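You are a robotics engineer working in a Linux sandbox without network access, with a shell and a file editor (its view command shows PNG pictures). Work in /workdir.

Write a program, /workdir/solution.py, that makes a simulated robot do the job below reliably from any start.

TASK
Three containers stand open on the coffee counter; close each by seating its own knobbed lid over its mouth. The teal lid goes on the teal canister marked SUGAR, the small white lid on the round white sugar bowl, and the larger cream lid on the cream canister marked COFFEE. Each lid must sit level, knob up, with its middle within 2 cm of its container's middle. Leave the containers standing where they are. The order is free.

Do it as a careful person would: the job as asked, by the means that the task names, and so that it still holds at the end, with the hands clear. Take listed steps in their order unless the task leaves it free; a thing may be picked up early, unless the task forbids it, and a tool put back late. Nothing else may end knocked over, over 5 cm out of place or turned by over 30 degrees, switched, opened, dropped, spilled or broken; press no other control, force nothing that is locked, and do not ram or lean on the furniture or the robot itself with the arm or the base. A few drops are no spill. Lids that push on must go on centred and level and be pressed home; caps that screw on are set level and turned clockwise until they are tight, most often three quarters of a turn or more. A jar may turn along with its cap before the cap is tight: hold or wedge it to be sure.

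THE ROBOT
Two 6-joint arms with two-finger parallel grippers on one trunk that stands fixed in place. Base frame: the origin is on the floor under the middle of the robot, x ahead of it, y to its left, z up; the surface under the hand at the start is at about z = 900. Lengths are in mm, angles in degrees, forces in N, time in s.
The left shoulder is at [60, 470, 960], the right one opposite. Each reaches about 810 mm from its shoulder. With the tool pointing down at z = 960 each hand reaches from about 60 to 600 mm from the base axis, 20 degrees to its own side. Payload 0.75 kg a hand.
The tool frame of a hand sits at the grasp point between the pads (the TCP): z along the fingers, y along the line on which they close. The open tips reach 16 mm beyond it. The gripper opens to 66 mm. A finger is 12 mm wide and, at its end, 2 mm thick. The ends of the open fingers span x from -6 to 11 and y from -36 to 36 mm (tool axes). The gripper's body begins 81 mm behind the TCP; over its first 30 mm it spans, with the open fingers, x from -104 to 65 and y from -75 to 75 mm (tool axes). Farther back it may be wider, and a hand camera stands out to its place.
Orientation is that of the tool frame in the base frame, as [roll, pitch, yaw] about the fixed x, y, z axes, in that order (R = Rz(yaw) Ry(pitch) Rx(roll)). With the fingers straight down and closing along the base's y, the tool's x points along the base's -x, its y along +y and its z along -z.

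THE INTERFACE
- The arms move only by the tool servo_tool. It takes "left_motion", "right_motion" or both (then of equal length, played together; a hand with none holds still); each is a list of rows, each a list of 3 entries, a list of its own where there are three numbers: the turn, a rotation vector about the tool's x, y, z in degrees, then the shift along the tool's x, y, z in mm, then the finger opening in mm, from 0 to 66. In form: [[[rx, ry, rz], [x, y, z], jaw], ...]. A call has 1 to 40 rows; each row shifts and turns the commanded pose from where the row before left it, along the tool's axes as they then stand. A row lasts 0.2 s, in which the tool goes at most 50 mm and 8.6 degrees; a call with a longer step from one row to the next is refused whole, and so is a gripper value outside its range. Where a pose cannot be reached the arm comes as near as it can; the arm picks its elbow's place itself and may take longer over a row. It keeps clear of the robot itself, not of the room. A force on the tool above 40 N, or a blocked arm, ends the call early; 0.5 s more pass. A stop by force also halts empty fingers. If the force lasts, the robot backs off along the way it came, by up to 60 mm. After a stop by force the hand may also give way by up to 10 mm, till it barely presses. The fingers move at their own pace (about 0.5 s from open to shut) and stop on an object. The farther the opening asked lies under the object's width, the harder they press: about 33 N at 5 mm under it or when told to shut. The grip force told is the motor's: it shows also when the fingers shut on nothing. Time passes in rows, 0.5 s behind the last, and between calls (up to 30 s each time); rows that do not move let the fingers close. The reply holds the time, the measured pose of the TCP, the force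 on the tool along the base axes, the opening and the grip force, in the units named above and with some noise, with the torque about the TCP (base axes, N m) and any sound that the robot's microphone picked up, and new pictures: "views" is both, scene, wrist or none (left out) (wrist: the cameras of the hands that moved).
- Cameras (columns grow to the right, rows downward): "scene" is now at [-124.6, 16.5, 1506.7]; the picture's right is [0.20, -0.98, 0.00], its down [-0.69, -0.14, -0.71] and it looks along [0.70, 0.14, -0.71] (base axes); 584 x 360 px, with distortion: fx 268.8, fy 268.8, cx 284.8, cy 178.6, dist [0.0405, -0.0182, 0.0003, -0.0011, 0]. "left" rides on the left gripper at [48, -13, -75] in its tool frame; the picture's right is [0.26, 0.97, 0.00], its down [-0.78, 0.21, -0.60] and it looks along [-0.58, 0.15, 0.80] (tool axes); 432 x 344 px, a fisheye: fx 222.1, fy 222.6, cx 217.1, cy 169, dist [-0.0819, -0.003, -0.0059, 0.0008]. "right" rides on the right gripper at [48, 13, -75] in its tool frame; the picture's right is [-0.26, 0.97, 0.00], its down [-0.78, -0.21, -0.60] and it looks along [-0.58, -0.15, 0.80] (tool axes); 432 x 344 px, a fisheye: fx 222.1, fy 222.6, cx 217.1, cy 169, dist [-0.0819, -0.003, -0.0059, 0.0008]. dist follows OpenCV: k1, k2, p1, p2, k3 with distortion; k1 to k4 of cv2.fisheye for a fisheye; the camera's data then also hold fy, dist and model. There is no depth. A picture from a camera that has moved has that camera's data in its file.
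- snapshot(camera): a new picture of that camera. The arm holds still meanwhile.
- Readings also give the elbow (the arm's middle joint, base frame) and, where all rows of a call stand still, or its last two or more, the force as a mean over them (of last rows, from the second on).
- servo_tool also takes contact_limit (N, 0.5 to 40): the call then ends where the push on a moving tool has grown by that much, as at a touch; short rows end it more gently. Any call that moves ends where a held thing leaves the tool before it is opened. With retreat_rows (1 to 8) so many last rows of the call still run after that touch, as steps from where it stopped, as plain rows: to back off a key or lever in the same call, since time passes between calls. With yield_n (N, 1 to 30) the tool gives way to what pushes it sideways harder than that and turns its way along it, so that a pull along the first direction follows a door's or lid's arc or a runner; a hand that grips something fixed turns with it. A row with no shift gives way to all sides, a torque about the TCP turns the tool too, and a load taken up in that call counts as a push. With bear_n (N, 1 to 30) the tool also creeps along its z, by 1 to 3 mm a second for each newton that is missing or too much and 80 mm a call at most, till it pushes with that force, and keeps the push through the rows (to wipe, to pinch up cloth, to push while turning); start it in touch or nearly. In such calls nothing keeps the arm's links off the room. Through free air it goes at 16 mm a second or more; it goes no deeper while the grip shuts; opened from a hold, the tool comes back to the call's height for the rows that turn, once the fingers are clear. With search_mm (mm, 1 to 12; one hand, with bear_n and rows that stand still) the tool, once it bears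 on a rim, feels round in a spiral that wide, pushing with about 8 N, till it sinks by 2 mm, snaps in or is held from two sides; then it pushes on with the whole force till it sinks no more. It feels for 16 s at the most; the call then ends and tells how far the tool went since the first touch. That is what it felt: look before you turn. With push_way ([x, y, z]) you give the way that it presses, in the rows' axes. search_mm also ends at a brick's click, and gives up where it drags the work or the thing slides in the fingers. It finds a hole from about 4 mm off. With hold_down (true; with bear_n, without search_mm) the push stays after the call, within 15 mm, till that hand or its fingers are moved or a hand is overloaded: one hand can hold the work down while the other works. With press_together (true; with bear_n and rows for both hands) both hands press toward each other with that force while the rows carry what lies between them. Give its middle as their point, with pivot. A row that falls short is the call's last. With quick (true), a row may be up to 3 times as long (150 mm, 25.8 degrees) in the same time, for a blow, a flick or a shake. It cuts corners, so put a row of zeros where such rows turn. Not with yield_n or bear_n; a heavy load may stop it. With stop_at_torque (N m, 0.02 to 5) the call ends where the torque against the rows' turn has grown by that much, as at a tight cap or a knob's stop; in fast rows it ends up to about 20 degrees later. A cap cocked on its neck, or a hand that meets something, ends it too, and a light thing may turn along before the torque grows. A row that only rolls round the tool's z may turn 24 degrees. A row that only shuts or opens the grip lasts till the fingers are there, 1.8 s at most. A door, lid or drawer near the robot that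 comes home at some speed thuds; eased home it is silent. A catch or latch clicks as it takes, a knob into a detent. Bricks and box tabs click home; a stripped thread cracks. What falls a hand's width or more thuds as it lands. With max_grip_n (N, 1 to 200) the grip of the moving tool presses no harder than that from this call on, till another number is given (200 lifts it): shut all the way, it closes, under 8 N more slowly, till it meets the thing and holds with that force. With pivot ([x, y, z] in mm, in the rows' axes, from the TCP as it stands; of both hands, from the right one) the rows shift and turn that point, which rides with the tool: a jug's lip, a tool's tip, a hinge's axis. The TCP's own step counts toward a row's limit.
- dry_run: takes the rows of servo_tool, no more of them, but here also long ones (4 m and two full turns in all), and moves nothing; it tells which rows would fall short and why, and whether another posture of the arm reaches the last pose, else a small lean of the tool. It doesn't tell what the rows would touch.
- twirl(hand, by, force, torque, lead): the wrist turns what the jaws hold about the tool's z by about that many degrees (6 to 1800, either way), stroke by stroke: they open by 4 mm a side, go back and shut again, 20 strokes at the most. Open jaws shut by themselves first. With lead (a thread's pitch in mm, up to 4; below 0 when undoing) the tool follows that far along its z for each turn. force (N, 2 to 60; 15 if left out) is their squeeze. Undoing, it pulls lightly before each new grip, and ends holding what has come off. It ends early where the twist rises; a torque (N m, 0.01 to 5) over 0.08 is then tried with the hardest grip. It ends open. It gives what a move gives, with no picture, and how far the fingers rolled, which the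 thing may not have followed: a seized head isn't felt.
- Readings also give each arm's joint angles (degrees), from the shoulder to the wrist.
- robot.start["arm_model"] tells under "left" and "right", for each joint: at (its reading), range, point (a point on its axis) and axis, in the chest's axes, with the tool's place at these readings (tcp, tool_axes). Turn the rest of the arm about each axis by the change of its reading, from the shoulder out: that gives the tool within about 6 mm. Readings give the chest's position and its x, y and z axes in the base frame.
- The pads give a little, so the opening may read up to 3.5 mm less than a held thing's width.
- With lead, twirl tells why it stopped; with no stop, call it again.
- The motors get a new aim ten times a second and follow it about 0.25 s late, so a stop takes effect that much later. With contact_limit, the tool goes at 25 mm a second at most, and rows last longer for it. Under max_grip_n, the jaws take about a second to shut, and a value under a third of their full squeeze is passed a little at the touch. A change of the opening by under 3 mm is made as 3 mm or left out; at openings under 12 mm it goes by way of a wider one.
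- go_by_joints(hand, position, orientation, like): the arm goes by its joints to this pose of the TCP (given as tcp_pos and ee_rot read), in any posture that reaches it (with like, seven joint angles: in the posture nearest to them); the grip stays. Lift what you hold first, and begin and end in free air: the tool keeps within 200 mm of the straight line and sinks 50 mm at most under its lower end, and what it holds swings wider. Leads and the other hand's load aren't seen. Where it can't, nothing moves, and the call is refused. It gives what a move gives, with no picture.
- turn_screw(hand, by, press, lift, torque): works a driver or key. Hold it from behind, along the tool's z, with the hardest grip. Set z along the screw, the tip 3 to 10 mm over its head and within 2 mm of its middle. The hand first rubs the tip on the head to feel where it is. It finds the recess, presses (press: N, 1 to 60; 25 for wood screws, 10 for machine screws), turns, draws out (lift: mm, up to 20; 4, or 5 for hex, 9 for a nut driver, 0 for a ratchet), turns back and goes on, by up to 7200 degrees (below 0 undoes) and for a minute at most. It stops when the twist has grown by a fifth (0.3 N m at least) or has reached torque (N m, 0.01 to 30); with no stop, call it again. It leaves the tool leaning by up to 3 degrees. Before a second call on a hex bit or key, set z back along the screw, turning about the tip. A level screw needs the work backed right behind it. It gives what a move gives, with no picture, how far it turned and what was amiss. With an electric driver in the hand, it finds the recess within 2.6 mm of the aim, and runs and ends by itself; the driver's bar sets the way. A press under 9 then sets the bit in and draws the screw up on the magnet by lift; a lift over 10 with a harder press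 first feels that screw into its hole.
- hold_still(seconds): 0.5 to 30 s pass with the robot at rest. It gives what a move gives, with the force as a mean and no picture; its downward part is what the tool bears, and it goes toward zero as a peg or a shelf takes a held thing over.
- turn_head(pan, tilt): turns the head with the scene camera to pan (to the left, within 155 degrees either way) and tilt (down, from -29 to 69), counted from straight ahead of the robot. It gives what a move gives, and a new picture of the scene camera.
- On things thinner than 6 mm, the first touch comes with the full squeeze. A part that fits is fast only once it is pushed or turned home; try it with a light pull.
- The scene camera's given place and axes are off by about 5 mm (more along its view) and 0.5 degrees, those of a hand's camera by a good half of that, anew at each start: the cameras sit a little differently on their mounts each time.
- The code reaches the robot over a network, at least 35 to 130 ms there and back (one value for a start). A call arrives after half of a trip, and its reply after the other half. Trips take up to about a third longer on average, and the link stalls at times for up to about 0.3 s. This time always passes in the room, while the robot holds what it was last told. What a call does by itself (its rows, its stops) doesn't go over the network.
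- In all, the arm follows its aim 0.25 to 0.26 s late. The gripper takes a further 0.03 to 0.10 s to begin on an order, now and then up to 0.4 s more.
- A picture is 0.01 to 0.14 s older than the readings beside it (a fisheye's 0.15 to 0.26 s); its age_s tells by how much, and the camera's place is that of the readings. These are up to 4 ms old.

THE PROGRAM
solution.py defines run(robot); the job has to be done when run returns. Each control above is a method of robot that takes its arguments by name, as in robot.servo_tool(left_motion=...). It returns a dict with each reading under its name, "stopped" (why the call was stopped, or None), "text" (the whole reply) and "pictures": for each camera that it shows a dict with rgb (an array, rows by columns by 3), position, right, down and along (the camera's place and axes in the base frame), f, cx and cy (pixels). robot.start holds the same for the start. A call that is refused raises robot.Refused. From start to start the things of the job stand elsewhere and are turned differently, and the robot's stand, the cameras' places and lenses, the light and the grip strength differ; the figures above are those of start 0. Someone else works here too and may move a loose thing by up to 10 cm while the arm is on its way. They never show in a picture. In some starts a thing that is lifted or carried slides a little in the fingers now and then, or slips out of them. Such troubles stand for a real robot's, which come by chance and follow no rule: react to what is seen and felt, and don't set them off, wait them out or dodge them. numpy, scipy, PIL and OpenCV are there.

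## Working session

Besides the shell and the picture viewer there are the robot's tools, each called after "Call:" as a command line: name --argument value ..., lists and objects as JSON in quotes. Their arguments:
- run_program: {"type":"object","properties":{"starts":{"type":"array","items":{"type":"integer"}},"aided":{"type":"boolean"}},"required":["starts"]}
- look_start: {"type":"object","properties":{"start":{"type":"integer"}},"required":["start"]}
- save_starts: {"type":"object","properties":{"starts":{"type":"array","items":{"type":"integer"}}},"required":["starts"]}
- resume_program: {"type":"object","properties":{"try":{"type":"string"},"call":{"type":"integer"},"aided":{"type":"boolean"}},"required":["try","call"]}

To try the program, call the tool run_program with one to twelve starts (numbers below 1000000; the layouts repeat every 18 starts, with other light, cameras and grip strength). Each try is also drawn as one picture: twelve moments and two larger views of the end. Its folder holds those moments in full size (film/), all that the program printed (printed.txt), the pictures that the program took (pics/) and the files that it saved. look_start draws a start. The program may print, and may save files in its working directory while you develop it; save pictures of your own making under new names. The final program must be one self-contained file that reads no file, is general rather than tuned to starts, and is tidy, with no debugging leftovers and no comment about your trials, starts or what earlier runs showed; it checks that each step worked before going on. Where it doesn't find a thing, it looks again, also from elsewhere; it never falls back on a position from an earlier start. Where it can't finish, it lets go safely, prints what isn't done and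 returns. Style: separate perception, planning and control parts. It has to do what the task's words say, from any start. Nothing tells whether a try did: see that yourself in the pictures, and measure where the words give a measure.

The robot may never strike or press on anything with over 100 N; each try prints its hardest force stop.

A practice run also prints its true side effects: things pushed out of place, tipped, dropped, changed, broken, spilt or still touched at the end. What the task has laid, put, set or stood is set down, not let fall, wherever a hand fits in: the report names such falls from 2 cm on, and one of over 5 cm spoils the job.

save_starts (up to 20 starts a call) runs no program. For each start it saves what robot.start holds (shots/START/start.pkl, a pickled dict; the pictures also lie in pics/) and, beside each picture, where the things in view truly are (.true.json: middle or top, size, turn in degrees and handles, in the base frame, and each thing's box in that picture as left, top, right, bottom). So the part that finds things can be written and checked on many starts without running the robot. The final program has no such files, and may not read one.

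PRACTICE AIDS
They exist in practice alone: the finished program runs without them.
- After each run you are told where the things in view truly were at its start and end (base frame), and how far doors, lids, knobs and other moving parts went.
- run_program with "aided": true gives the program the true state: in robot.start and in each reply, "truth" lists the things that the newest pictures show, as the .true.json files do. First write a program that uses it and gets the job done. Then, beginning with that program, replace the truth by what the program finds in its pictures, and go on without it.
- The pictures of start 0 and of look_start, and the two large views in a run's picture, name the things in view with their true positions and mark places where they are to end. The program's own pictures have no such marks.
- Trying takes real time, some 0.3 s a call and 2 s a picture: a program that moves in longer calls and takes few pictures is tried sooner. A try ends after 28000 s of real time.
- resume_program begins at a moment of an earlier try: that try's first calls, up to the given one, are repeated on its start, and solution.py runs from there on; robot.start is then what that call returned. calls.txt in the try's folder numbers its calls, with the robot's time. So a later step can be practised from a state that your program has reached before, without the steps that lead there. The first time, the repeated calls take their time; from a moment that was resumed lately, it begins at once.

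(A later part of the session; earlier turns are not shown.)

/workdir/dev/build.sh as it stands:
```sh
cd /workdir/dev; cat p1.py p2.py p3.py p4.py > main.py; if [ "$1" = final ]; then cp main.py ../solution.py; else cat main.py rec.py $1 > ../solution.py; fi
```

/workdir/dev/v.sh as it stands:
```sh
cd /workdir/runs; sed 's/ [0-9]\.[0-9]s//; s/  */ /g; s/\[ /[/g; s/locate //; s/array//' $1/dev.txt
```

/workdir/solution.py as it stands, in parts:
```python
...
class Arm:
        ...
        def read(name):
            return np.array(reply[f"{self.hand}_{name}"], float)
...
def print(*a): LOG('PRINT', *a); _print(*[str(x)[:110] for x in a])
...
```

View /workdir/runs/037_start2030/film.png

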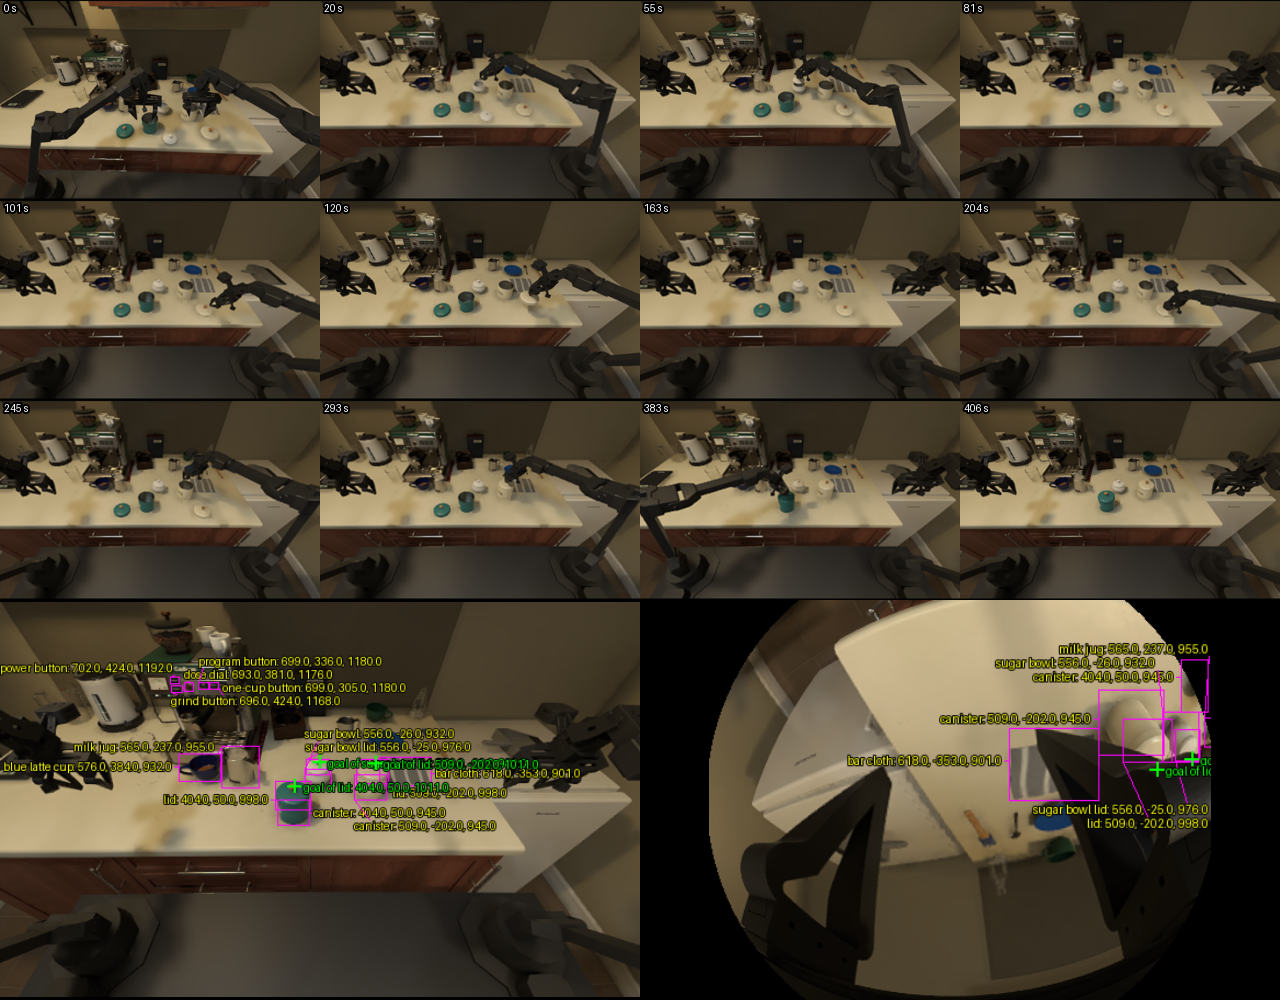

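```bash
cd /workdir/dev; sh v.sh 037_start2032 | awk '$1>=107' | cut -c1-165 | head -175
```

```text
107 found SUGAR c [380. 187.] 0.95; teal li [365. 351.] 0.90; sugar b* [556. 55.] 0.76; COFFEE * [491. -63.] 0.71
107 found milk ju [561. 399.] 0.68
107 plan teal lid ('left', 30, 0.0, [0, 0]) t 171.40
108 move travel [-0.6 0.9 -0.5] [346. 215. 1112.]
109 SUGAR canister [386. 185.1 897.5] d [3.8 -7.2 -2.3] ax [-0.9 -0.5] 0.80 true [383.0, 186.0, 945.0] 0
110 move survey [-0. -0.1 1.2] [382. 184. 1056.]
111 SUGAR canister [385.4 186.8 899. ] d [0.3 2.2 1.7] ax [-0.3 -0.4] 0.84 true [383.0, 186.0, 945.0] 0
112 settle [-1.1 -0.6 0.8] [1.3 0.6 -0.2] [1. -3. 8.] 1044.80
113 settle [0.4 1.2 -1.2] [0.8 -0.6 1. ] [3. -2. 8.] 1038.60
114 SUGAR canister [385.7 187.3 898.4] d [0.4 0.7 -0.5] ax [-0.5 -0.5] 0.84 true [383.0, 186.0, 945.0] 0
115 move travel [1.5 0.5 1.2] [330. 366. 1021.]
116 teal lid [372.5 349.1 897.7] d [2.6 -1.9 -0.8] ax [-0.7 -0.8] 0.93 true [370.0, 350.0, 922.0] 0
117 move pick [-0.3 1.4 0.8] [370. 349. 970.]
118 teal lid [372.6 351.1 898. ] d [0.7 2.7 0.7] ax [-0.7 -1. ] 0.91 true [370.0, 350.0, 922.0] 0
119 settle [1.1 -0.2 0.5] [0.6 0. 0. ] [1. -2. 8.] 959.00
120 settle [-0.7 1.1 -0.6] [1.2 -1. 0.7] [1. -2. 8.] 953.90
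121 teal lid [372.5 350.9 898. ] d [0.1 0.1 -0. ] ax [-0.9 -0.9] 0.86 true [370.0, 350.0, 922.0] 0
122 settle [0.7 -0.3 -0.2] [0.3 -0.7 0.7] [2. -0. 8.] 948.70
123 settle [-0.7 -0.1 -0.7] [1.1 -0.6 1.5] [3. -1. 7.] 946.30
124 teal lid [372.5 350.6 898.5] d [0.1 -0.2 0.5] ax [-0.9 -0.9] 0.88 true [370.0, 350.0, 922.0] 0
126 teal lid [373.4 351.5 898.4] d [-0.1 0.7 -0.1] ax [-0.9 -1.4] 0.86 true [371.0, 351.0, 922.0] 0 | knob [2.7 0.5 9. ] gap 20.1
126 gap is_sunk -76.59 1.06 [-11.7 164.8 -76.3]
127 move bring [-3.1 0.1 -2. ] [368. 351. 1059.]
128 teal lid [369.5 351. 1010.8] d [-0.2 0. 0.3] ax [-0.5 0.2] 0.88 true [368.0, 351.0, 1034.0] 1 | knob [3. 0.9 8.5] gap 20.1
129 move bring [0. 2. -1.1] [383. 189. 1060.]
130 teal lid [384.9 188.9 1012. ] d [0. -0. 0.1] ax [-0.2 -0.5] 0.86 true [383.0, 190.0, 1035.0] 1 | knob [2.7 0.6 8.6] gap 20.1
131 moved False 43 [-0.3 -0.4 0. ] 0.94
132 teal lid [384.9 188.9 1012. ] d [0. -0. 0.] ax [-0.3 -0.3] 0.86 true [383.0, 190.0, 1035.0] 1 | knob [2.7 0.6 8.6] gap 20.1
133 settle [-1.3 -0.3 0.2] [0.3 -1.8 1.1] [3. -1. 8.] 1049.90
134 settle [-0.5 -1.2 -0.3] [0.8 -0.7 1.4] [1. -2. 7.] 1045.90
135 teal lid [384.8 185.4 998.3] d [-0.1 0. -0. ] ax [-0.2 -0.7] 0.87 true [383.0, 186.0, 1022.0] 1 | knob [2.5 0.6 8.7] gap 20.1
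136 settle [0.4 0.6 -0.5] [0.2 -1.4 1.8] [4. -1. 7.] 1041.10
137 lower [-0.3 -0.6 0. ] [1.1 -0.2 1.8] [1. -3. 8.] 1038.10
138 lower [0.7 0.7 1.1] [0.5 -0.9 0.7] [4. -2. 8.] 1036.20
139 lower [1.6 -1. 1. ] [-1.1 0.1 -0.3] [8. -5. 13.] 1034.20
140 lower [0.4 -0.7 0.7] [-2. 0.3 -1. ] [6. -5. 10.] 1031.90
141 lower [0.2 -1. 1.9] [-2.1 1.3 -2.9] [9. -7. 14.] 1030.80
142 lower [-0.2 -0.9 2.6] [-1.9 2.2 -5.4] [6. -6. 10.] 1030.40
143 lower [0.1 -0.6 2.8] [-2. 2.9 -8.2] [9. -6. 15.] 1030.20
144 lower [-0.1 -0.7 2.9] [-1.9 3.6 -11.1] [8. -5. 18.] 1030.10
145 teal lid [382.8 182.9 983.4] d [-2.2 -2.3 0.9] ax [2.2 3.8] 0.86 true [382.0, 185.0, 1007.0] 6 | knob [2.4 0.6 7.9] gap 20.1
145 gap is_sunk 13.11 4.99 [-2.3 -3.7 8.7]
145 gap seat 13.11 4.99 [-2.3 -3.7 8.7]
146 move seat [0.2 1.5 -3.7] [383. 188. 1051.]
147 teal lid [382.9 184.5 1003.9] d [-0. 0.2 -0.1] ax [2.7 3. ] 0.85 true [382.0, 187.0, 1027.0] 5 | knob [2.1 0.7 8.1] gap 19.7
148 settle [-0.6 0.3 0.9] [0.8 -1.8 2.5] [4. -2. 8.] 1046.90
149 settle [-0.2 -0.7 0.6] [1. -1.1 1.9] [2. -0. 6.] 1045.20
150 teal lid [383.9 183.9 998.3] d [0.1 -0.1 -0. ] ax [-1.3 0.1] 0.83 true [382.0, 185.0, 1021.0] 1 | knob [2.5 0.6 8. ] gap 19.7
151 settle [-0.6 -1. -0.8] [2.9 -0.6 4.9] [-4. 4. -1.] 1040.10
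152 settle [-0.3 -0.3 -1.1] [3.1 -0.4 6. ] [-9. 7. -6.] 1038.00
153 lower [0.9 0.3 0.1] [0.8 0.5 1.4] [-0. 0. 4.] 1035.10
154 lower [1.4 0.4 3. ] [-0.7 -0.1 -1.6] [4. -2. 11.] 1035.10
155 lower [1.8 0.3 3. ] [-2.8 -0.6 -4.7] [8. -6. 16.] 1035.10
156 lower [0.6 -0.8 2.6] [-3.8 0.5 -7.5] [6. -3. 11.] 1034.70
157 teal lid [384. 184.2 987.7] d [-0.7 0.5 -0.1] ax [1.5 -1.1] 0.79 true [382.0, 185.0, 1011.0] 1 | knob [1.7 0.9 8.5] gap 19.7
157 gap is_sunk 14.79 2.07 [-1.1 -2.5 12.9]
157 gap seat 14.79 2.07 [-1.1 -2.5 12.9]
158 move seat [-0.4 0.4 -3.4] [382. 185. 1055.]
159 teal lid [383.4 185.1 1008.8] d [0.1 -0.1 -0. ] ax [0.4 -0.8] 0.85 true [382.0, 185.0, 1032.0] 1 | knob [2.4 0.7 8.1] gap 19.7
160 settle [-0.7 0.4 0.1] [-1.2 0.7 13.4] [10. -11. 4.] 1048.00
161 settle [-0.1 -1. 1.7] [0.7 0. 0.7] [1. -1. 7.] 1046.80
162 settle [-0.1 -0.6 -0.7] [0.8 0.6 1.4] [2. -3. 8.] 1044.00
163 teal lid [382. 184.8 997.1] d [-0. 0. 0.] ax [-0.7 -0.2] 0.86 true [380.0, 185.0, 1020.0] 1 | knob [2.5 0.7 8. ] gap 19.7
164 settle [-0.1 1.5 -0.3] [1. -0.7 1.4] [3. -2. 7.] 1040.20
165 settle [-1.5 0.1 -2.5] [3.4 -1.7 6.4] [-10. 7. -7.] 1036.60
166 lower [0.3 0.2 1.8] [1.4 0. 0. ] [3. -3. 8.] 1035.40
167 lower [1.4 -0.4 2.5] [-0.5 -0.2 -2.5] [7. -4. 14.] 1034.90
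168 lower [1.4 -0.5 3. ] [-2. 0.4 -5.6] [2. 0. 10.] 1034.90
169 lower [1.4 -0.6 3. ] [-3.4 1. -8.5] [11. -6. 18.] 1034.90
170 teal lid [383.7 185.1 987.9] d [-0.3 0.1 -0. ] ax [0.6 -0.9] 0.86 true [382.0, 186.0, 1011.0] 1 | knob [1.7 0.8 8.5] gap 19.7
170 gap is_sunk 14.25 1.16 [-1.4 -1.6 13.2]
170 gap seat 14.25 1.16 [-1.4 -1.6 13.2]
171 move seat [-1.4 -0.2 -3.6] [380. 185. 1055.]
172 teal lid [382.1 185. 1008.1] d [0.2 -0.2 0. ] ax [-0.3 -0.1] 0.85 true [380.0, 186.0, 1031.0] 1 | knob [2.5 0.7 8.1] gap 19.7
173 settle [-0.7 0.7 0.1] [-0.5 1.2 14.1] [11. -9. 6.] 1047.70
174 settle [-0.3 -0.4 3.3] [1.5 0. 0.9] [1. -3. 6.] 1048.30
175 settle [-0.2 1. -1.3] [1.4 -0.6 1.4] [3. -1. 7.] 1043.90
176 teal lid [380.7 188. 996.9] d [-0. 0.1 -0. ] ax [0.2 -1. ] 0.88 true [379.0, 188.0, 1020.0] 1 | knob [2.2 0.7 8.3] gap 19.7
177 settle [0.4 0.7 -0.1] [0.6 -1.8 1.3] [2. -2. 7.] 1040.40
178 settle [-0.2 0.4 -0.8] [0.8 -2.2 2.1] [3. -3. 7.] 1038.40
179 lower [0.1 -0.6 0.1] [0.6 -1.6 2. ] [4. -3. 7.] 1035.50
180 lower [0.7 -1.6 2.3] [-0.1 -0. -0.3] [3. -2. 8.] 1034.80
181 lower [0.5 -1.3 2.7] [-0.6 1.3 -3. ] [4. -4. 10.] 1034.50
182 lower [0.3 -0.6 2.7] [-1. 2.1 -5.8] [1. -2. 7.] 1034.20
183 teal lid [381.6 185.1 987.2] d [0.2 -0.3 -0. ] ax [-0.8 0.8] 0.87 true [379.0, 186.0, 1011.0] 2 | knob [2.3 0.8 8.2] gap 19.7
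183 gap is_sunk 13.68 1.34 [-3.5 -1.6 12.5]
183 gap seat 13.68 1.34 [-3.5 -1.6 12.5]
184 move seat [0.3 1.6 -2.1] [379. 188. 1056.]
185 teal lid [382.2 186.7 1009.2] d [0.2 -0.2 0. ] ax [-1.4 1.4] 0.86 true [380.0, 188.0, 1032.0] 2 | knob [2.5 0.7 8.1] gap 19.7
186 settle [-0.6 0.4 1.8] [2. -3.5 6.8] [-9. 10. -8.] 1049.80
187 settle [-1.1 0.9 -1.2] [1. -2.4 2. ] [3. -3. 7.] 1044.50
188 teal lid [381.2 185.5 997.5] d [-0. 0. -0.1] ax [-0.5 -0.8] 0.87 true [379.0, 186.0, 1021.0] 0 | knob [2.6 0.6 8.1] gap 19.7
189 settle [-0.4 0.9 -0.3] [2.8 -1.3 2. ] [1. -2. 8.] 1040.50
190 settle [-0.3 0.3 -1.6] [3.2 -1.7 3.6] [-5. 2. 2.] 1037.70
191 lower [0.2 -0.4 0.5] [1.7 -0. 0. ] [3. -3. 11.] 1035.20
192 lower [0.9 -1. 3. ] [0.8 0.9 -3. ] [4. -5. 12.] 1035.20
193 lower [1.1 -1.1 2.5] [-0.3 2. -5.5] [8. -8. 16.] 1034.70
194 lower [1.4 -0.8 2.4] [-1.7 2.8 -7.8] [4. -3. 12.] 1034.10
195 teal lid [383.2 183.4 987.2] d [-0.4 0. 0. ] ax [0.3 0.3] 0.85 true [381.0, 184.0, 1010.0] 2 | knob [2.4 0.7 8.2] gap 19.7
195 gap is_sunk 13.43 1.05 [-1.9 -3.3 12.5]
195 gap seat 13.43 1.05 [-1.9 -3.3 12.5]
196 move seat [-1.4 0.4 -3.6] [380. 184. 1055.]
197 teal lid [381.4 183.9 1007.7] d [0. -0. -0.] ax [0.5 0.2] 0.85 true [380.0, 185.0, 1031.0] 2 | knob [2.6 0.7 8.1] gap 19.7
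198 settle [-0.4 1.2 0.5] [-1.1 0.3 13.5] [12. -10. 6.] 1048.10
199 settle [-0.5 0.3 0.5] [1.1 -1.8 2.2] [1. 1. 5.] 1045.70
200 teal lid [380.7 184.2 998.5] d [-0. 0. 0.] ax [-0.5 -0.6] 0.87 true [379.0, 185.0, 1022.0] 1 | knob [2.5 0.6 8.1] gap 19.7
201 settle [0.5 -1.2 2.2] [1.8 0.4 -0. ] [1. -3. 7.] 1043.30
202 settle [0.1 -0.3 -1.2] [1.8 0.7 1.2] [0. -3. 8.] 1039.00
203 lower [0.2 0.4 -0.6] [1.6 0.2 1.8] [1. -2. 7.] 1035.40
204 lower [0.3 0.3 -0.6] [0.4 -1.1 2.4] [0. 1. 3.] 1031.80
205 lower [-0.2 0.3 -0.8] [0.7 -1.4 3.2] [4. -2. 7.] 1028.00
206 lower [-0.6 -0.2 1.2] [1.3 -1.3 2.1] [2. -2. 6.] 1026.20
207 lower [-0.3 -0.9 1.2] [1.6 -0.4 0.9] [3. -2. 8.] 1024.40
208 lower [2. -0.5 1.3] [-0.3 0. -0.4] [3. -2. 10.] 1022.70
209 TEXT heard: snap
209 lower [1.5 -0.1 1.9] [-2.2 -0.3 -2.4] [6. -4. 12.] 1021.60
210 teal lid [383.3 183.6 974.8] d [0.1 0. -0. ] ax [-1.1 -0.4] 0.86 true [381.0, 184.0, 998.0] 0 | knob [2.6 0.6 8.1] gap 19.7
210 gap is_sunk 0.64 0.59 [-1.8 -3.1 0.1]
211 press [0.1 -0.1 3.1] [-2.1 -0.3 -5.7] [6. -6. 18.] 1021.60
211 gap is_sunk 0.74 1.12 [-1.3 -3.6 -0.3]
214 move let_go [-1.9 -0.2 -3.2] [378. 183. 1044.]
215 move inspect [-2.7 0.6 -2.1] [381. 188. 1059.]
216 teal lid [380.5 180.4 974. ] d [-4.6 -6.2 -0.7] ax [-0.8 -0.6] 0.96 true [378.0, 180.0, 998.0] 0
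216 gap inspect -0.28 0.40 [-4.6 -6.2 -0.7]
217 move travel [-0.8 -0.2 -2.5] [289. 470. 1128.]
219 found SUGAR c* [375. 182.] 0.82; sugar b* [556. 54.] 0.77; COFFEE * [491. -63.] 0.71
219 found milk ju [561. 399.] 0.67
```

```bash
cd /workdir/dev; sh build.sh final; cp ../solution.py final_v3.py; cd ..; wc solution.py; awk 'length>120' solution.py; grep -nE "truth|open\(|pickle|LOG|INJ|start [0-9]|TODO|debug" solution.py; python3 - <<'E'
import ast,collections
src=open('/workdir/solution.py').read(); t=ast.parse(src)
names=collections.Counter()
for n in ast.walk(t):
    if isinstance(n,ast.Name): names[n.id]+=1
    elif isinstance(n,ast.Attribute): names[n.attr]+=1
for n in ast.walk(t):
    if isinstance(n,(ast.FunctionDef,ast.ClassDef)) and not names[n.name] and not n.name.startswith('__'): print('unused def',n.name)
    if isinstance(n,ast.Assign) and n in t.body:
        for x in ast.walk(n.targets[0]):
            if isinstance(x,ast.Name) and names[x.id]<2: print('unused const',x.id)
    if isinstance(n,(ast.Import,ast.ImportFrom)):
        for a in n.names:
            if not names[(a.asname or a.name)]: print('unused import',a.name)
import symtable,builtins
g=set(symtable.symtable(src,'s','exec').get_identifiers())
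ns={}; exec(compile(src,'s','exec'),ns)
def walk(s):
    for y in s.get_symbols():
        if y.is_global() and y.is_referenced() and y.get_name() not in ns and not hasattr(builtins,y.get_name()): print('undefined',s.get_name(),y.get_name())
    for c in s.get_children(): walk(c)
walk(symtable.symtable(src,'s','exec')); print('checked')
E
```

```text
 1445  8485 70351 solution.py
undefined top self
checked
```

Call:
run_program --starts '[3006,3007,3008,3009,3010,3011,3012,3013,3014]'

```text
start 3006: the program ran to its end; ended at 279 s after 176 calls; force stops 0; side effects: none; picture: runs/038_start3006/film.png
truly, at the start (base frame, mm): lid middle [370.0, 250.0, 922.0], turned -90.0 degrees; canister middle [460.0, 160.0, 945.0], turned -90.0 degrees; sugar bowl lid middle [408.0, -125.0, 918.0], turned -157.0 degrees; sugar bowl middle [522.0, 24.0, 932.0], turned 129.0 degrees; lid middle [370.0, -250.0, 922.0], turned -90.0 degrees; canister middle [569.0, -149.0, 945.0], turned 87.0 degrees; milk jug middle [565.0, 286.0, 955.0], turned -118.0 degrees
truly, at the end (base frame, mm): lid middle [463.0, 158.0, 998.0], turned -93.0 degrees; canister middle [463.0, 158.0, 945.0], turned -90.0 degrees; sugar bowl lid middle [524.0, 23.0, 976.0], turned -114.0 degrees; sugar bowl middle [523.0, 23.0, 932.0], turned 129.0 degrees; lid middle [569.0, -145.0, 998.0], turned -96.0 degrees; canister middle [569.0, -145.0, 945.0], turned 87.0 degrees; blue latte cup middle [576.0, 434.0, 932.0], turned 110.0 degrees; milk jug middle [565.0, 286.0, 955.0], turned -118.0 degrees; dose dial middle [693.0, 431.0, 1176.0], turned to 60.0 degrees (shut 0.0, open 60.0); grind button middle [696.0, 474.0, 1168.0], slid to -0.0 (shut 0.0, open 2.0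); power button middle [702.0, 474.0, 1192.0], slid to -0.0 (shut 0.0, open 2.0); program button middle [699.0, 386.0, 1180.0], slid to -0.0 (shut 0.0, open 2.0); one-cup button middle [699.0, 355.0, 1180.0], slid to -0.0 (shut 0.0, open 2.0); bar cloth middle [618.0, -303.0, 901.0], its own corners [[539.0, -218.0, 901.0], [534.0, -377.0, 901.0], [693.0, -384.0, 903.0], [698.0, -225.0, 901.0]], 100% lying open; top coffee cabinet drawer middle [505.0, 350.0, 771.0], slid to 0.0 (shut 0.0, open 475.0); two-cup button middle [699.0, 324.0, 1180.0], slid to -0.0 (shut 0.0, open 2.0)
truly, parts that move: dose dial turns from 0 (shut) to 60 (open) degrees: 60 at the start, 60 to 60 on the way, 60 at the end; grind button slides from 0 (shut) to 2 (open) mm: -0 at the start, -0 to -0 on the way, -0 at the end; power button slides from 0 (shut) to 2 (open) mm: -0 at the start, -0 to -0 on the way, -0 at the end; program button slides from 0 (shut) to 2 (open) mm: -0 at the start, -0 to -0 on the way, -0 at the end; one-cup button slides from 0 (shut) to 2 (open) mm: -0 at the start, -0 to -0 on the way, -0 at the end; two-cup button slides from 0 (shut) to 2 (open) mm: -0 at the start, -0 to -0 on the way, -0 at the end; top coffee cabinet drawer slides from 0 (shut) to 475 (open) mm: 0 at the start, 0 to 0 on the way, 0 at the end; steam wand turns from 0 (shut) to 45 (open) degrees: -0 at the start, -0 to -0 on the way, -0 at the end

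start 3007: the program ran to its end; ended at 257 s after 157 calls; force stops 0; side effects: none; picture: runs/038_start3007/film.png
truly, at the start (base frame, mm): lid middle [370.0, 250.0, 922.0], turned -90.0 degrees; canister middle [564.0, 130.0, 945.0], turned 5.0 degrees; sugar bowl lid middle [334.0, 51.0, 918.0], turned 53.0 degrees; sugar bowl middle [465.0, -14.0, 932.0], turned -147.0 degrees; lid middle [370.0, -250.0, 922.0], turned -90.0 degrees; canister middle [502.0, -152.0, 945.0], turned 174.0 degrees; milk jug middle [565.0, 287.0, 955.0], turned -118.0 degrees
truly, at the end (base frame, mm): lid middle [566.0, 132.0, 997.0], turned -91.0 degrees; canister middle [567.0, 133.0, 945.0], turned 6.0 degrees; sugar bowl lid middle [466.0, -15.0, 976.0], turned 57.0 degrees; sugar bowl middle [465.0, -14.0, 932.0], turned -147.0 degrees; lid middle [504.0, -155.0, 997.0], turned -90.0 degrees; canister middle [504.0, -155.0, 945.0], turned 174.0 degrees; blue latte cup middle [576.0, 434.0, 932.0], turned 110.0 degrees; milk jug middle [565.0, 287.0, 955.0], turned -118.0 degrees; dose dial middle [693.0, 431.0, 1176.0], turned to 60.0 degrees (shut 0.0, open 60.0); grind button middle [696.0, 474.0, 1168.0], slid to -0.0 (shut 0.0, open 2.0); power button middle [702.0, 474.0, 1192.0], slid to -0.0 (shut 0.0, open 2.0); program button middle [699.0, 386.0, 1180.0], slid to -0.0 (shut 0.0, open 2.0); one-cup button middle [699.0, 355.0, 1180.0], slid to -0.0 (shut 0.0, open 2.0); bar cloth middle [618.0, -303.0, 901.0], its own corners [[539.0, -218.0, 901.0], [534.0, -377.0, 901.0], [693.0, -384.0, 903.0], [698.0, -225.0, 901.0]], 100% lying open; top coffee cabinet drawer middle [505.0, 350.0, 771.0], slid to 0.0 (shut 0.0, open 475.0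); two-cup button middle [699.0, 324.0, 1180.0], slid to -0.0 (shut 0.0, open 2.0)
truly, parts that move: dose dial turns from 0 (shut) to 60 (open) degrees: 60 at the start, 60 to 60 on the way, 60 at the end; grind button slides from 0 (shut) to 2 (open) mm: -0 at the start, -0 to -0 on the way, -0 at the end; power button slides from 0 (shut) to 2 (open) mm: -0 at the start, -0 to -0 on the way, -0 at the end; program button slides from 0 (shut) to 2 (open) mm: -0 at the start, -0 to -0 on the way, -0 at the end; one-cup button slides from 0 (shut) to 2 (open) mm: -0 at the start, -0 to -0 on the way, -0 at the end; two-cup button slides from 0 (shut) to 2 (open) mm: -0 at the start, -0 to -0 on the way, -0 at the end; top coffee cabinet drawer slides from 0 (shut) to 475 (open) mm: 0 at the start, 0 to 0 on the way, 0 at the end; steam wand turns from 0 (shut) to 45 (open) degrees: -0 at the start, -0 to -0 on the way, -0 at the end

start 3008: the program ran to its end; ended at 234 s after 150 calls; force stops 0; side effects: none; picture: runs/038_start3008/film.png
truly, at the start (base frame, mm): lid middle [320.0, 150.0, 922.0], turned -90.0 degrees; canister middle [330.0, 19.0, 945.0], turned 48.0 degrees; sugar bowl lid middle [296.0, -191.0, 918.0], turned -93.0 degrees; sugar bowl middle [487.0, -81.0, 932.0], turned -155.0 degrees; lid middle [320.0, -350.0, 922.0], turned -90.0 degrees; canister middle [453.0, -251.0, 945.0], turned -95.0 degrees; blue latte cup middle [526.0, 334.0, 932.0], turned 110.0 degrees; grind button middle [646.0, 374.0, 1168.0], slid to -0.0 (shut 0.0, open 2.0); power button middle [652.0, 374.0, 1192.0], slid to -0.0 (shut 0.0, open 2.0); dose dial middle [643.0, 331.0, 1176.0], turned to 60.0 degrees (shut 0.0,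 open 60.0); program button middle [649.0, 286.0, 1180.0], slid to -0.0 (shut 0.0, open 2.0); milk jug middle [515.0, 187.0, 955.0], turned -118.0 degrees; one-cup button middle [649.0, 255.0, 1180.0], slid to -0.0 (shut 0.0, open 2.0); tumbler middle [635.0, 560.0, 946.0], turned -90.0 degrees; portafilter middle [635.0, 286.0, 1104.0], turned -104.0 degrees; bar cloth middle [568.0, -403.0, 901.0], its own corners [[489.0, -318.0, 901.0], [484.0, -477.0, 901.0], [643.0, -484.0, 903.0], [648.0, -325.0, 901.0]], 100% lying open
truly, at the end (base frame, mm): lid middle [332.0, 20.0, 998.0], turned -99.0 degrees; canister middle [332.0, 20.0, 945.0], turned 48.0 degrees; sugar bowl lid middle [486.0, -80.0, 976.0], turned -101.0 degrees; sugar bowl middle [487.0, -81.0, 932.0], turned -155.0 degrees; lid middle [454.0, -248.0, 998.0], turned -86.0 degrees; canister middle [454.0, -248.0, 945.0], turned -95.0 degrees; blue latte cup middle [526.0, 334.0, 932.0], turned 110.0 degrees; bar cloth middle [568.0, -403.0, 901.0], its own corners [[489.0, -318.0, 901.0], [484.0, -477.0, 901.0], [643.0, -484.0, 903.0], [648.0, -325.0, 901.0]], 100% lying open; grind button middle [646.0, 374.0, 1168.0], slid to -0.0 (shut 0.0, open 2.0); power button middle [652.0, 374.0, 1192.0], slid to -0.0 (shut 0.0, open 2.0); dose dial middle [643.0, 331.0, 1176.0], turned to 60.0 degrees (shut 0.0, open 60.0); milk jug middle [515.0, 187.0, 955.0], turned -118.0 degrees; program button middle [649.0, 286.0, 1180.0], slid to -0.0 (shut 0.0, open 2.0); tumbler middle [635.0, 560.0, 946.0], turned -90.0 degrees; one-cup button middle [649.0, 255.0, 1180.0], slid to -0.0 (shut 0.0, open 2.0); portafilter middle [635.0, 286.0, 1104.0], turned -104.0 degrees
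truly, parts that move: grind button slides from 0 (shut) to 2 (open) mm: -0 at the start, -0 to -0 on the way, -0 at the end; power button slides from 0 (shut) to 2 (open) mm: -0 at the start, -0 to -0 on the way, -0 at the end; dose dial turns from 0 (shut) to 60 (open) degrees: 60 at the start, 60 to 60 on the way, 60 at the end; program button slides from 0 (shut) to 2 (open) mm: -0 at the start, -0 to -0 on the way, -0 at the end; one-cup button slides from 0 (shut) to 2 (open) mm: -0 at the start, -0 to -0 on the way, -0 at the end; steam wand turns from 0 (shut) to 45 (open) degrees: -0 at the start, -0 to -0 on the way, -0 at the end; steam dial turns from 0 (shut) to 60 (open) degrees: 0 at the start, 0 to 0 on the way, 0 at the end; two-cup button slides from 0 (shut) to 2 (open) mm: -0 at the start, -0 to -0 on the way, -0 at the end

start 3009: the program ran to its end; ended at 265 s after 167 calls; force stops 0; side effects: none; picture: runs/038_start3009/film.png
truly, at the start (base frame, mm): lid middle [370.0, 150.0, 922.0], turned -90.0 degrees; canister middle [460.0, 60.0, 945.0], turned -90.0 degrees; sugar bowl lid middle [402.0, -195.0, 918.0], turned 80.0 degrees; sugar bowl middle [483.0, -63.0, 932.0], turned -105.0 degrees; lid middle [370.0, -350.0, 922.0], turned -90.0 degrees; canister middle [574.0, -254.0, 945.0], turned -103.0 degrees; blue latte cup middle [576.0, 334.0, 932.0], turned 110.0 degrees; grind button middle [696.0, 374.0, 1168.0], slid to -0.0 (shut 0.0, open 2.0); power button middle [702.0, 374.0, 1192.0], slid to -0.0 (shut 0.0, open 2.0); dose dial middle [693.0, 331.0, 1176.0], turned to 60.0 degrees (shut 0.0, open 60.0); tumbler middle [685.0, 560.0, 946.0], turned -90.0 degrees; program button middle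 [699.0, 286.0, 1180.0], slid to -0.0 (shut 0.0, open 2.0); milk jug middle [565.0, 187.0, 955.0], turned -118.0 degrees; one-cup button middle [699.0, 255.0, 1180.0], slid to -0.0 (shut 0.0, open 2.0); drip tray middle [724.0, 331.0, 935.0], turned -90.0 degrees; portafilter middle [685.0, 286.0, 1104.0], turned -104.0 degrees
truly, at the end (base frame, mm): lid middle [458.0, 58.0, 998.0], turned -88.0 degrees; canister middle [458.0, 58.0, 945.0], turned -90.0 degrees; sugar bowl lid middle [483.0, -62.0, 976.0], turned 87.0 degrees; sugar bowl middle [483.0, -62.0, 932.0], turned -107.0 degrees; lid middle [576.0, -256.0, 997.0], turned -88.0 degrees; canister middle [576.0, -256.0, 945.0], turned -103.0 degrees; blue latte cup middle [576.0, 334.0, 932.0], turned 110.0 degrees; bar cloth middle [618.0, -403.0, 901.0], its own corners [[539.0, -318.0, 901.0], [534.0, -477.0, 901.0], [693.0, -484.0, 903.0], [698.0, -325.0, 901.0]], 100% lying open; grind button middle [696.0, 374.0, 1168.0], slid to -0.0 (shut 0.0, open 2.0); power button middle [702.0, 374.0, 1192.0], slid to -0.0 (shut 0.0, open 2.0); dose dial middle [693.0, 331.0, 1176.0], turned to 60.0 degrees (shut 0.0, open 60.0); milk jug middle [565.0, 187.0, 955.0], turned -118.0 degrees; tumbler middle [685.0, 560.0, 946.0], turned -90.0 degrees
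truly, parts that move: grind button slides from 0 (shut) to 2 (open) mm: -0 at the start, -0 to -0 on the way, -0 at the end; power button slides from 0 (shut) to 2 (open) mm: -0 at the start, -0 to -0 on the way, -0 at the end; dose dial turns from 0 (shut) to 60 (open) degrees: 60 at the start, 60 to 60 on the way, 60 at the end; program button slides from 0 (shut) to 2 (open) mm: -0 at the start, -0 to -0 on the way, -0 at the end; one-cup button slides from 0 (shut) to 2 (open) mm: -0 at the start, -0 to -0 on the way, -0 at the end; steam wand turns from 0 (shut) to 45 (open) degrees: -0 at the start, -0 to -0 on the way, -0 at the end; two-cup button slides from 0 (shut) to 2 (open) mm: -0 at the start, -0 to -0 on the way, -0 at the end; steam dial turns from 0 (shut) to 60 (open) degrees: 0 at the start, 0 to 0 on the way, 0 at the end

start 3010: the program ran to its end; ended at 323 s after 201 calls; force stops 0; side effects: none; picture: runs/038_start3010/film.png
truly, at the start (base frame, mm): lid middle [320.0, 200.0, 922.0], turned -90.0 degrees; canister middle [410.0, 110.0, 945.0], turned -90.0 degrees; sugar bowl lid middle [259.0, -48.0, 918.0], turned -93.0 degrees; sugar bowl middle [486.0, -41.0, 932.0], turned -36.0 degrees; lid middle [320.0, -300.0, 922.0], turned -90.0 degrees; canister middle [407.0, -171.0, 945.0], turned -98.0 degrees; milk jug middle [515.0, 236.0, 955.0], turned -118.0 degrees; steam wand middle [657.0, 253.0, 1097.0], turned to -0.0 degrees (shut 0.0, open 45.0); two-cup button middle [649.0, 274.0, 1180.0], slid to -0.0 (shut 0.0, open 2.0); bar cloth middle [568.0, -353.0, 901.0], its own corners [[489.0, -268.0, 901.0], [484.0, -427.0, 901.0], [643.0, -434.0, 903.0], [648.0, -275.0, 901.0]], 100% lying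 open; blue latte cup middle [526.0, 384.0, 932.0], turned 110.0 degrees; one-cup button middle [649.0, 305.0, 1180.0], slid to -0.0 (shut 0.0, open 2.0)
truly, at the end (base frame, mm): lid middle [414.0, 109.0, 998.0], turned -89.0 degrees; canister middle [414.0, 109.0, 945.0], turned -89.0 degrees; sugar bowl lid middle [486.0, -40.0, 976.0], turned -116.0 degrees; sugar bowl middle [487.0, -40.0, 932.0], turned -36.0 degrees; lid middle [407.0, -168.0, 997.0], turned -87.0 degrees; canister middle [407.0, -168.0, 945.0], turned -98.0 degrees; blue latte cup middle [526.0, 384.0, 932.0], turned 110.0 degrees; grind button middle [646.0, 424.0, 1168.0], slid to -0.0 (shut 0.0, open 2.0); dose dial middle [643.0, 381.0, 1176.0], turned to 60.0 degrees (shut 0.0, open 60.0); milk jug middle [515.0, 236.0, 955.0], turned -118.0 degrees; power button middle [652.0, 424.0, 1192.0], slid to -0.0 (shut 0.0, open 2.0); bar cloth middle [568.0, -353.0, 901.0], its own corners [[489.0, -268.0, 901.0], [484.0, -427.0, 901.0], [643.0, -434.0, 903.0], [648.0, -275.0, 901.0]], 100% lying open; program button middle [649.0, 336.0, 1180.0], slid to -0.0 (shut 0.0, open 2.0); one-cup button middle [649.0, 305.0, 1180.0], slid to -0.0 (shut 0.0, open 2.0); portafilter middle [635.0, 336.0, 1104.0], turned -104.0 degrees; two-cup button middle [649.0, 274.0, 1180.0], slid to -0.0 (shut 0.0, open 2.0)
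truly, parts that move: steam wand turns from 0 (shut) to 45 (open) degrees: -0 at the start, -0 to -0 on the way, -0 at the end; two-cup button slides from 0 (shut) to 2 (open) mm: -0 at the start, -0 to -0 on the way, -0 at the end; one-cup button slides from 0 (shut) to 2 (open) mm: -0 at the start, -0 to -0 on the way, -0 at the end; grind button slides from 0 (shut) to 2 (open) mm: -0 at the start, -0 to -0 on the way, -0 at the end; dose dial turns from 0 (shut) to 60 (open) degrees: 60 at the start, 60 to 60 on the way, 60 at the end; power button slides from 0 (shut) to 2 (open) mm: -0 at the start, -0 to -0 on the way, -0 at the end; program button slides from 0 (shut) to 2 (open) mm: -0 at the start, -0 to -0 on the way, -0 at the end; steam dial turns from 0 (shut) to 60 (open) degrees: 0 at the start, 0 to 0 on the way, 0 at the end
COFFEE canister: stopped in row 8 (right hand): the held thing left the tool; the commanded pose is now the measured one

start 3011: the program ran to its end; ended at 308 s after 184 calls; force stops 0; side effects: none; picture: runs/038_start3011/film.png
truly, at the start (base frame, mm): lid middle [320.0, 200.0, 922.0], turned -90.0 degrees; canister middle [513.0, 75.0, 945.0], turned -80.0 degrees; sugar bowl lid middle [278.0, -86.0, 918.0], turned -104.0 degrees; sugar bowl middle [516.0, -67.0, 932.0], turned -115.0 degrees; lid middle [320.0, -300.0, 922.0], turned -90.0 degrees; canister middle [519.0, -200.0, 945.0], turned 75.0 degrees; milk jug middle [515.0, 237.0, 955.0], turned -118.0 degrees; steam wand middle [657.0, 254.0, 1097.0], turned to -0.0 degrees (shut 0.0, open 45.0); two-cup button middle [649.0, 274.0, 1180.0], slid to -0.0 (shut 0.0, open 2.0); bar cloth middle [568.0, -353.0, 901.0], its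 own corners [[489.0, -268.0, 901.0], [484.0, -427.0, 901.0], [643.0, -434.0, 903.0], [648.0, -275.0, 901.0]], 100% lying open
truly, at the end (base frame, mm): lid middle [517.0, 75.0, 998.0], turned -86.0 degrees; canister middle [517.0, 75.0, 945.0], turned -79.0 degrees; sugar bowl lid middle [518.0, -66.0, 976.0], turned -97.0 degrees; sugar bowl middle [517.0, -66.0, 932.0], turned -114.0 degrees; lid middle [522.0, -200.0, 998.0], turned -91.0 degrees; canister middle [522.0, -200.0, 945.0], turned 75.0 degrees; blue latte cup middle [526.0, 384.0, 932.0], turned 110.0 degrees; grind button middle [646.0, 424.0, 1168.0], slid to -0.0 (shut 0.0, open 2.0); dose dial middle [643.0, 381.0, 1176.0], turned to 60.0 degrees (shut 0.0, open 60.0); power button middle [652.0, 424.0, 1192.0], slid to -0.0 (shut 0.0, open 2.0); milk jug middle [515.0, 237.0, 955.0], turned -118.0 degrees; bar cloth middle [568.0, -353.0, 901.0], its own corners [[489.0, -268.0, 901.0], [484.0, -427.0, 901.0], [643.0, -434.0, 903.0], [648.0, -275.0, 901.0]], 100% lying open; program button middle [649.0, 336.0, 1180.0], slid to -0.0 (shut 0.0, open 2.0); one-cup button middle [649.0, 305.0, 1180.0], slid to -0.0 (shut 0.0, open 2.0); portafilter middle [635.0, 336.0, 1104.0], turned -104.0 degrees; two-cup button middle [649.0, 274.0, 1180.0], slid to -0.0 (shut 0.0, open 2.0)
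truly, parts that move: steam wand turns from 0 (shut) to 45 (open) degrees: -0 at the start, -0 to -0 on the way, -0 at the end; two-cup button slides from 0 (shut) to 2 (open) mm: -0 at the start, -0 to -0 on the way, -0 at the end; grind button slides from 0 (shut) to 2 (open) mm: -0 at the start, -0 to -0 on the way, -0 at the end; dose dial turns from 0 (shut) to 60 (open) degrees: 60 at the start, 60 to 60 on the way, 60 at the end; power button slides from 0 (shut) to 2 (open) mm: -0 at the start, -0 to -0 on the way, -0 at the end; program button slides from 0 (shut) to 2 (open) mm: -0 at the start, -0 to -0 on the way, -0 at the end; one-cup button slides from 0 (shut) to 2 (open) mm: -0 at the start, -0 to -0 on the way, -0 at the end; steam dial turns from 0 (shut) to 60 (open) degrees: 0 at the start, 0 to 0 on the way, 0 at the end
sugar bowl: the white lid is not where it was

start 3012: the program ran to its end; ended at 248 s after 157 calls; force stops 0; side effects: none; picture: runs/038_start3012/film.png
truly, at the start (base frame, mm): lid middle [320.0, 250.0, 922.0], turned -90.0 degrees; canister middle [484.0, 106.0, 945.0], turned -103.0 degrees; sugar bowl lid middle [275.0, -4.0, 918.0], turned 118.0 degrees; sugar bowl middle [422.0, -44.0, 932.0], turned 81.0 degrees; lid middle [320.0, -250.0, 922.0], turned -90.0 degrees; canister middle [410.0, -160.0, 945.0], turned -90.0 degrees; milk jug middle [515.0, 287.0, 955.0], turned -118.0 degrees; bar cloth middle [568.0, -303.0, 901.0], its own corners [[489.0, -218.0, 901.0], [484.0, -377.0, 901.0], [643.0, -384.0, 903.0], [648.0, -225.0, 901.0]], 100% lying open; steam wand middle [657.0, 304.0, 1097.0], turned to -0.0 degrees (shut 0.0, open 45.0); two-cup button middle [649.0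, 324.0, 1180.0], slid to -0.0 (shut 0.0, open 2.0)
truly, at the end (base frame, mm): lid middle [482.0, 103.0, 998.0], turned -89.0 degrees; canister middle [482.0, 103.0, 945.0], turned -103.0 degrees; sugar bowl lid middle [422.0, -45.0, 976.0], turned 130.0 degrees; sugar bowl middle [422.0, -45.0, 932.0], turned 82.0 degrees; lid middle [414.0, -161.0, 998.0], turned -89.0 degrees; canister middle [414.0, -161.0, 945.0], turned -90.0 degrees; blue latte cup middle [526.0, 434.0, 932.0], turned 110.0 degrees; milk jug middle [515.0, 287.0, 955.0], turned -118.0 degrees; grind button middle [646.0, 474.0, 1168.0], slid to -0.0 (shut 0.0, open 2.0); dose dial middle [643.0, 431.0, 1176.0], turned to 60.0 degrees (shut 0.0, open 60.0); power button middle [652.0, 474.0, 1192.0], slid to -0.0 (shut 0.0, open 2.0); program button middle [649.0, 386.0, 1180.0], slid to -0.0 (shut 0.0, open 2.0); one-cup button middle [649.0, 355.0, 1180.0], slid to -0.0 (shut 0.0, open 2.0); two-cup button middle [649.0, 324.0, 1180.0], slid to -0.0 (shut 0.0, open 2.0); portafilter middle [635.0, 386.0, 1104.0], turned -104.0 degrees; bar cloth middle [568.0, -303.0, 901.0], its own corners [[489.0, -218.0, 901.0], [484.0, -377.0, 901.0], [643.0, -384.0, 903.0], [648.0, -225.0, 901.0]], 100% lying open
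truly, parts that move: steam wand turns from 0 (shut) to 45 (open) degrees: -0 at the start, -0 to -0 on the way, -0 at the end; two-cup button slides from 0 (shut) to 2 (open) mm: -0 at the start, -0 to -0 on the way, -0 at the end; grind button slides from 0 (shut) to 2 (open) mm: -0 at the start, -0 to -0 on the way, -0 at the end; dose dial turns from 0 (shut) to 60 (open) degrees: 60 at the start, 60 to 60 on the way, 60 at the end; power button slides from 0 (shut) to 2 (open) mm: -0 at the start, -0 to -0 on the way, -0 at the end; program button slides from 0 (shut) to 2 (open) mm: -0 at the start, -0 to -0 on the way, -0 at the end; one-cup button slides from 0 (shut) to 2 (open) mm: -0 at the start, -0 to -0 on the way, -0 at the end; top coffee cabinet drawer slides from 0 (shut) to 475 (open) mm: 0 at the start, 0 to 0 on the way, 0 at the end

start 3013: the program ran to its end; ended at 252 s after 157 calls; force stops 0; side effects: none; picture: runs/038_start3013/film.png
truly, at the start (base frame, mm): lid middle [370.0, 200.0, 922.0], turned -90.0 degrees; canister middle [429.0, 84.0, 945.0], turned 96.0 degrees; sugar bowl lid middle [311.0, -74.0, 918.0], turned 59.0 degrees; sugar bowl middle [597.0, -19.0, 932.0], turned 134.0 degrees; lid middle [370.0, -300.0, 922.0], turned -90.0 degrees; canister middle [542.0, -192.0, 945.0], turned 19.0 degrees; milk jug middle [565.0, 236.0, 955.0], turned -118.0 degrees; bar cloth middle [618.0, -353.0, 901.0], its own corners [[539.0, -268.0, 901.0], [534.0, -427.0, 901.0], [693.0, -434.0, 903.0], [698.0, -275.0, 901.0]], 100% lying open
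truly, at the end (base frame, mm): lid middle [428.0, 83.0, 998.0], turned -94.0 degrees; canister middle [428.0, 83.0, 945.0], turned 96.0 degrees; sugar bowl lid middle [598.0, -19.0, 976.0], turned 5.0 degrees; sugar bowl middle [598.0, -18.0, 932.0], turned 134.0 degrees; lid middle [541.0, -193.0, 998.0], turned -87.0 degrees; canister middle [541.0, -193.0, 945.0], turned 19.0 degrees; blue latte cup middle [576.0, 384.0, 932.0], turned 110.0 degrees; milk jug middle [565.0, 236.0, 955.0], turned -118.0 degrees; grind button middle [696.0, 424.0, 1168.0], slid to -0.0 (shut 0.0, open 2.0); bar cloth middle [618.0, -353.0, 901.0], its own corners [[539.0, -268.0, 901.0], [534.0, -427.0, 901.0], [693.0, -434.0, 903.0], [698.0, -275.0, 901.0]], 100% lying open; dose dial middle [693.0, 381.0, 1176.0], turned to 60.0 degrees (shut 0.0, open 60.0); power button middle [702.0, 424.0, 1192.0], slid to -0.0 (shut 0.0, open 2.0); program button middle [699.0, 336.0, 1180.0], slid to -0.0 (shut 0.0, open 2.0); one-cup button middle [699.0, 305.0, 1180.0], slid to -0.0 (shut 0.0, open 2.0); top coffee cabinet drawer middle [505.0, 300.0, 771.0], slid to 0.0 (shut 0.0, open 475.0)
truly, parts that move: grind button slides from 0 (shut) to 2 (open) mm: -0 at the start, -0 to -0 on the way, -0 at the end; dose dial turns from 0 (shut) to 60 (open) degrees: 60 at the start, 60 to 60 on the way, 60 at the end; power button slides from 0 (shut) to 2 (open) mm: -0 at the start, -0 to -0 on the way, -0 at the end; program button slides from 0 (shut) to 2 (open) mm: -0 at the start, -0 to -0 on the way, -0 at the end; one-cup button slides from 0 (shut) to 2 (open) mm: -0 at the start, -0 to -0 on the way, -0 at the end; steam wand turns from 0 (shut) to 45 (open) degrees: -0 at the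 start, -0 to -0 on the way, -0 at the end; steam dial turns from 0 (shut) to 60 (open) degrees: 0 at the start, 0 to 0 on the way, 0 at the end; two-cup button slides from 0 (shut) to 2 (open) mm: -0 at the start, -0 to -0 on the way, -0 at the end

start 3014: the program ran to its end; ended at 274 s after 162 calls; force stops 0; side effects: none; picture: runs/038_start3014/film.png
truly, at the start (base frame, mm): lid middle [420.0, 300.0, 922.0], turned -90.0 degrees; canister middle [466.0, 135.0, 945.0], turned -172.0 degrees; sugar bowl lid middle [433.0, 12.0, 918.0], turned -22.0 degrees; sugar bowl middle [624.0, 117.0, 932.0], turned -79.0 degrees; lid middle [420.0, -200.0, 922.0], turned -90.0 degrees; canister middle [593.0, -12.0, 945.0], turned 14.0 degrees; milk jug middle [615.0, 336.0, 955.0], turned -118.0 degrees
truly, at the end (base frame, mm): lid middle [468.0, 135.0, 997.0], turned -103.0 degrees; canister middle [468.0, 136.0, 945.0], turned -171.0 degrees; sugar bowl lid middle [624.0, 117.0, 976.0], turned -64.0 degrees; sugar bowl middle [625.0, 117.0, 932.0], turned -78.0 degrees; lid middle [593.0, -12.0, 998.0], turned -70.0 degrees; canister middle [593.0, -12.0, 945.0], turned 14.0 degrees; blue latte cup middle [626.0, 484.0, 932.0], turned 110.0 degrees; milk jug middle [615.0, 336.0, 955.0], turned -118.0 degrees; top coffee cabinet drawer middle [555.0, 400.0, 771.0], slid to 0.0 (shut 0.0, open 475.0)
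truly, parts that move: steam wand turns from 0 (shut) to 45 (open) degrees: -0 at the start, -0 to -0 on the way, -0 at the end; two-cup button slides from 0 (shut) to 2 (open) mm: -0 at the start, -0 to -0 on the way, -0 at the end; steam dial turns from 0 (shut) to 60 (open) degrees: 0 at the start, 0 to 0 on the way, 0 at the end; one-cup button slides from 0 (shut) to 2 (open) mm: -0 at the start, -0 to -0 on the way, -0 at the end; program button slides from 0 (shut) to 2 (open) mm: -0 at the start, -0 to -0 on the way, -0 at the end; dose dial turns from 0 (shut) to 60 (open) degrees: 60 at the start, 60 to 60 on the way, 60 at the end; top coffee cabinet drawer slides from 0 (shut) to 475 (open) mm: 0 at the start, 0 to 0 on the way, 0 at the end; right cupboard door turns from 0 (shut) to 108 (open) degrees: 0 at the start, 0 to 0 on the way, 0 at the end
```

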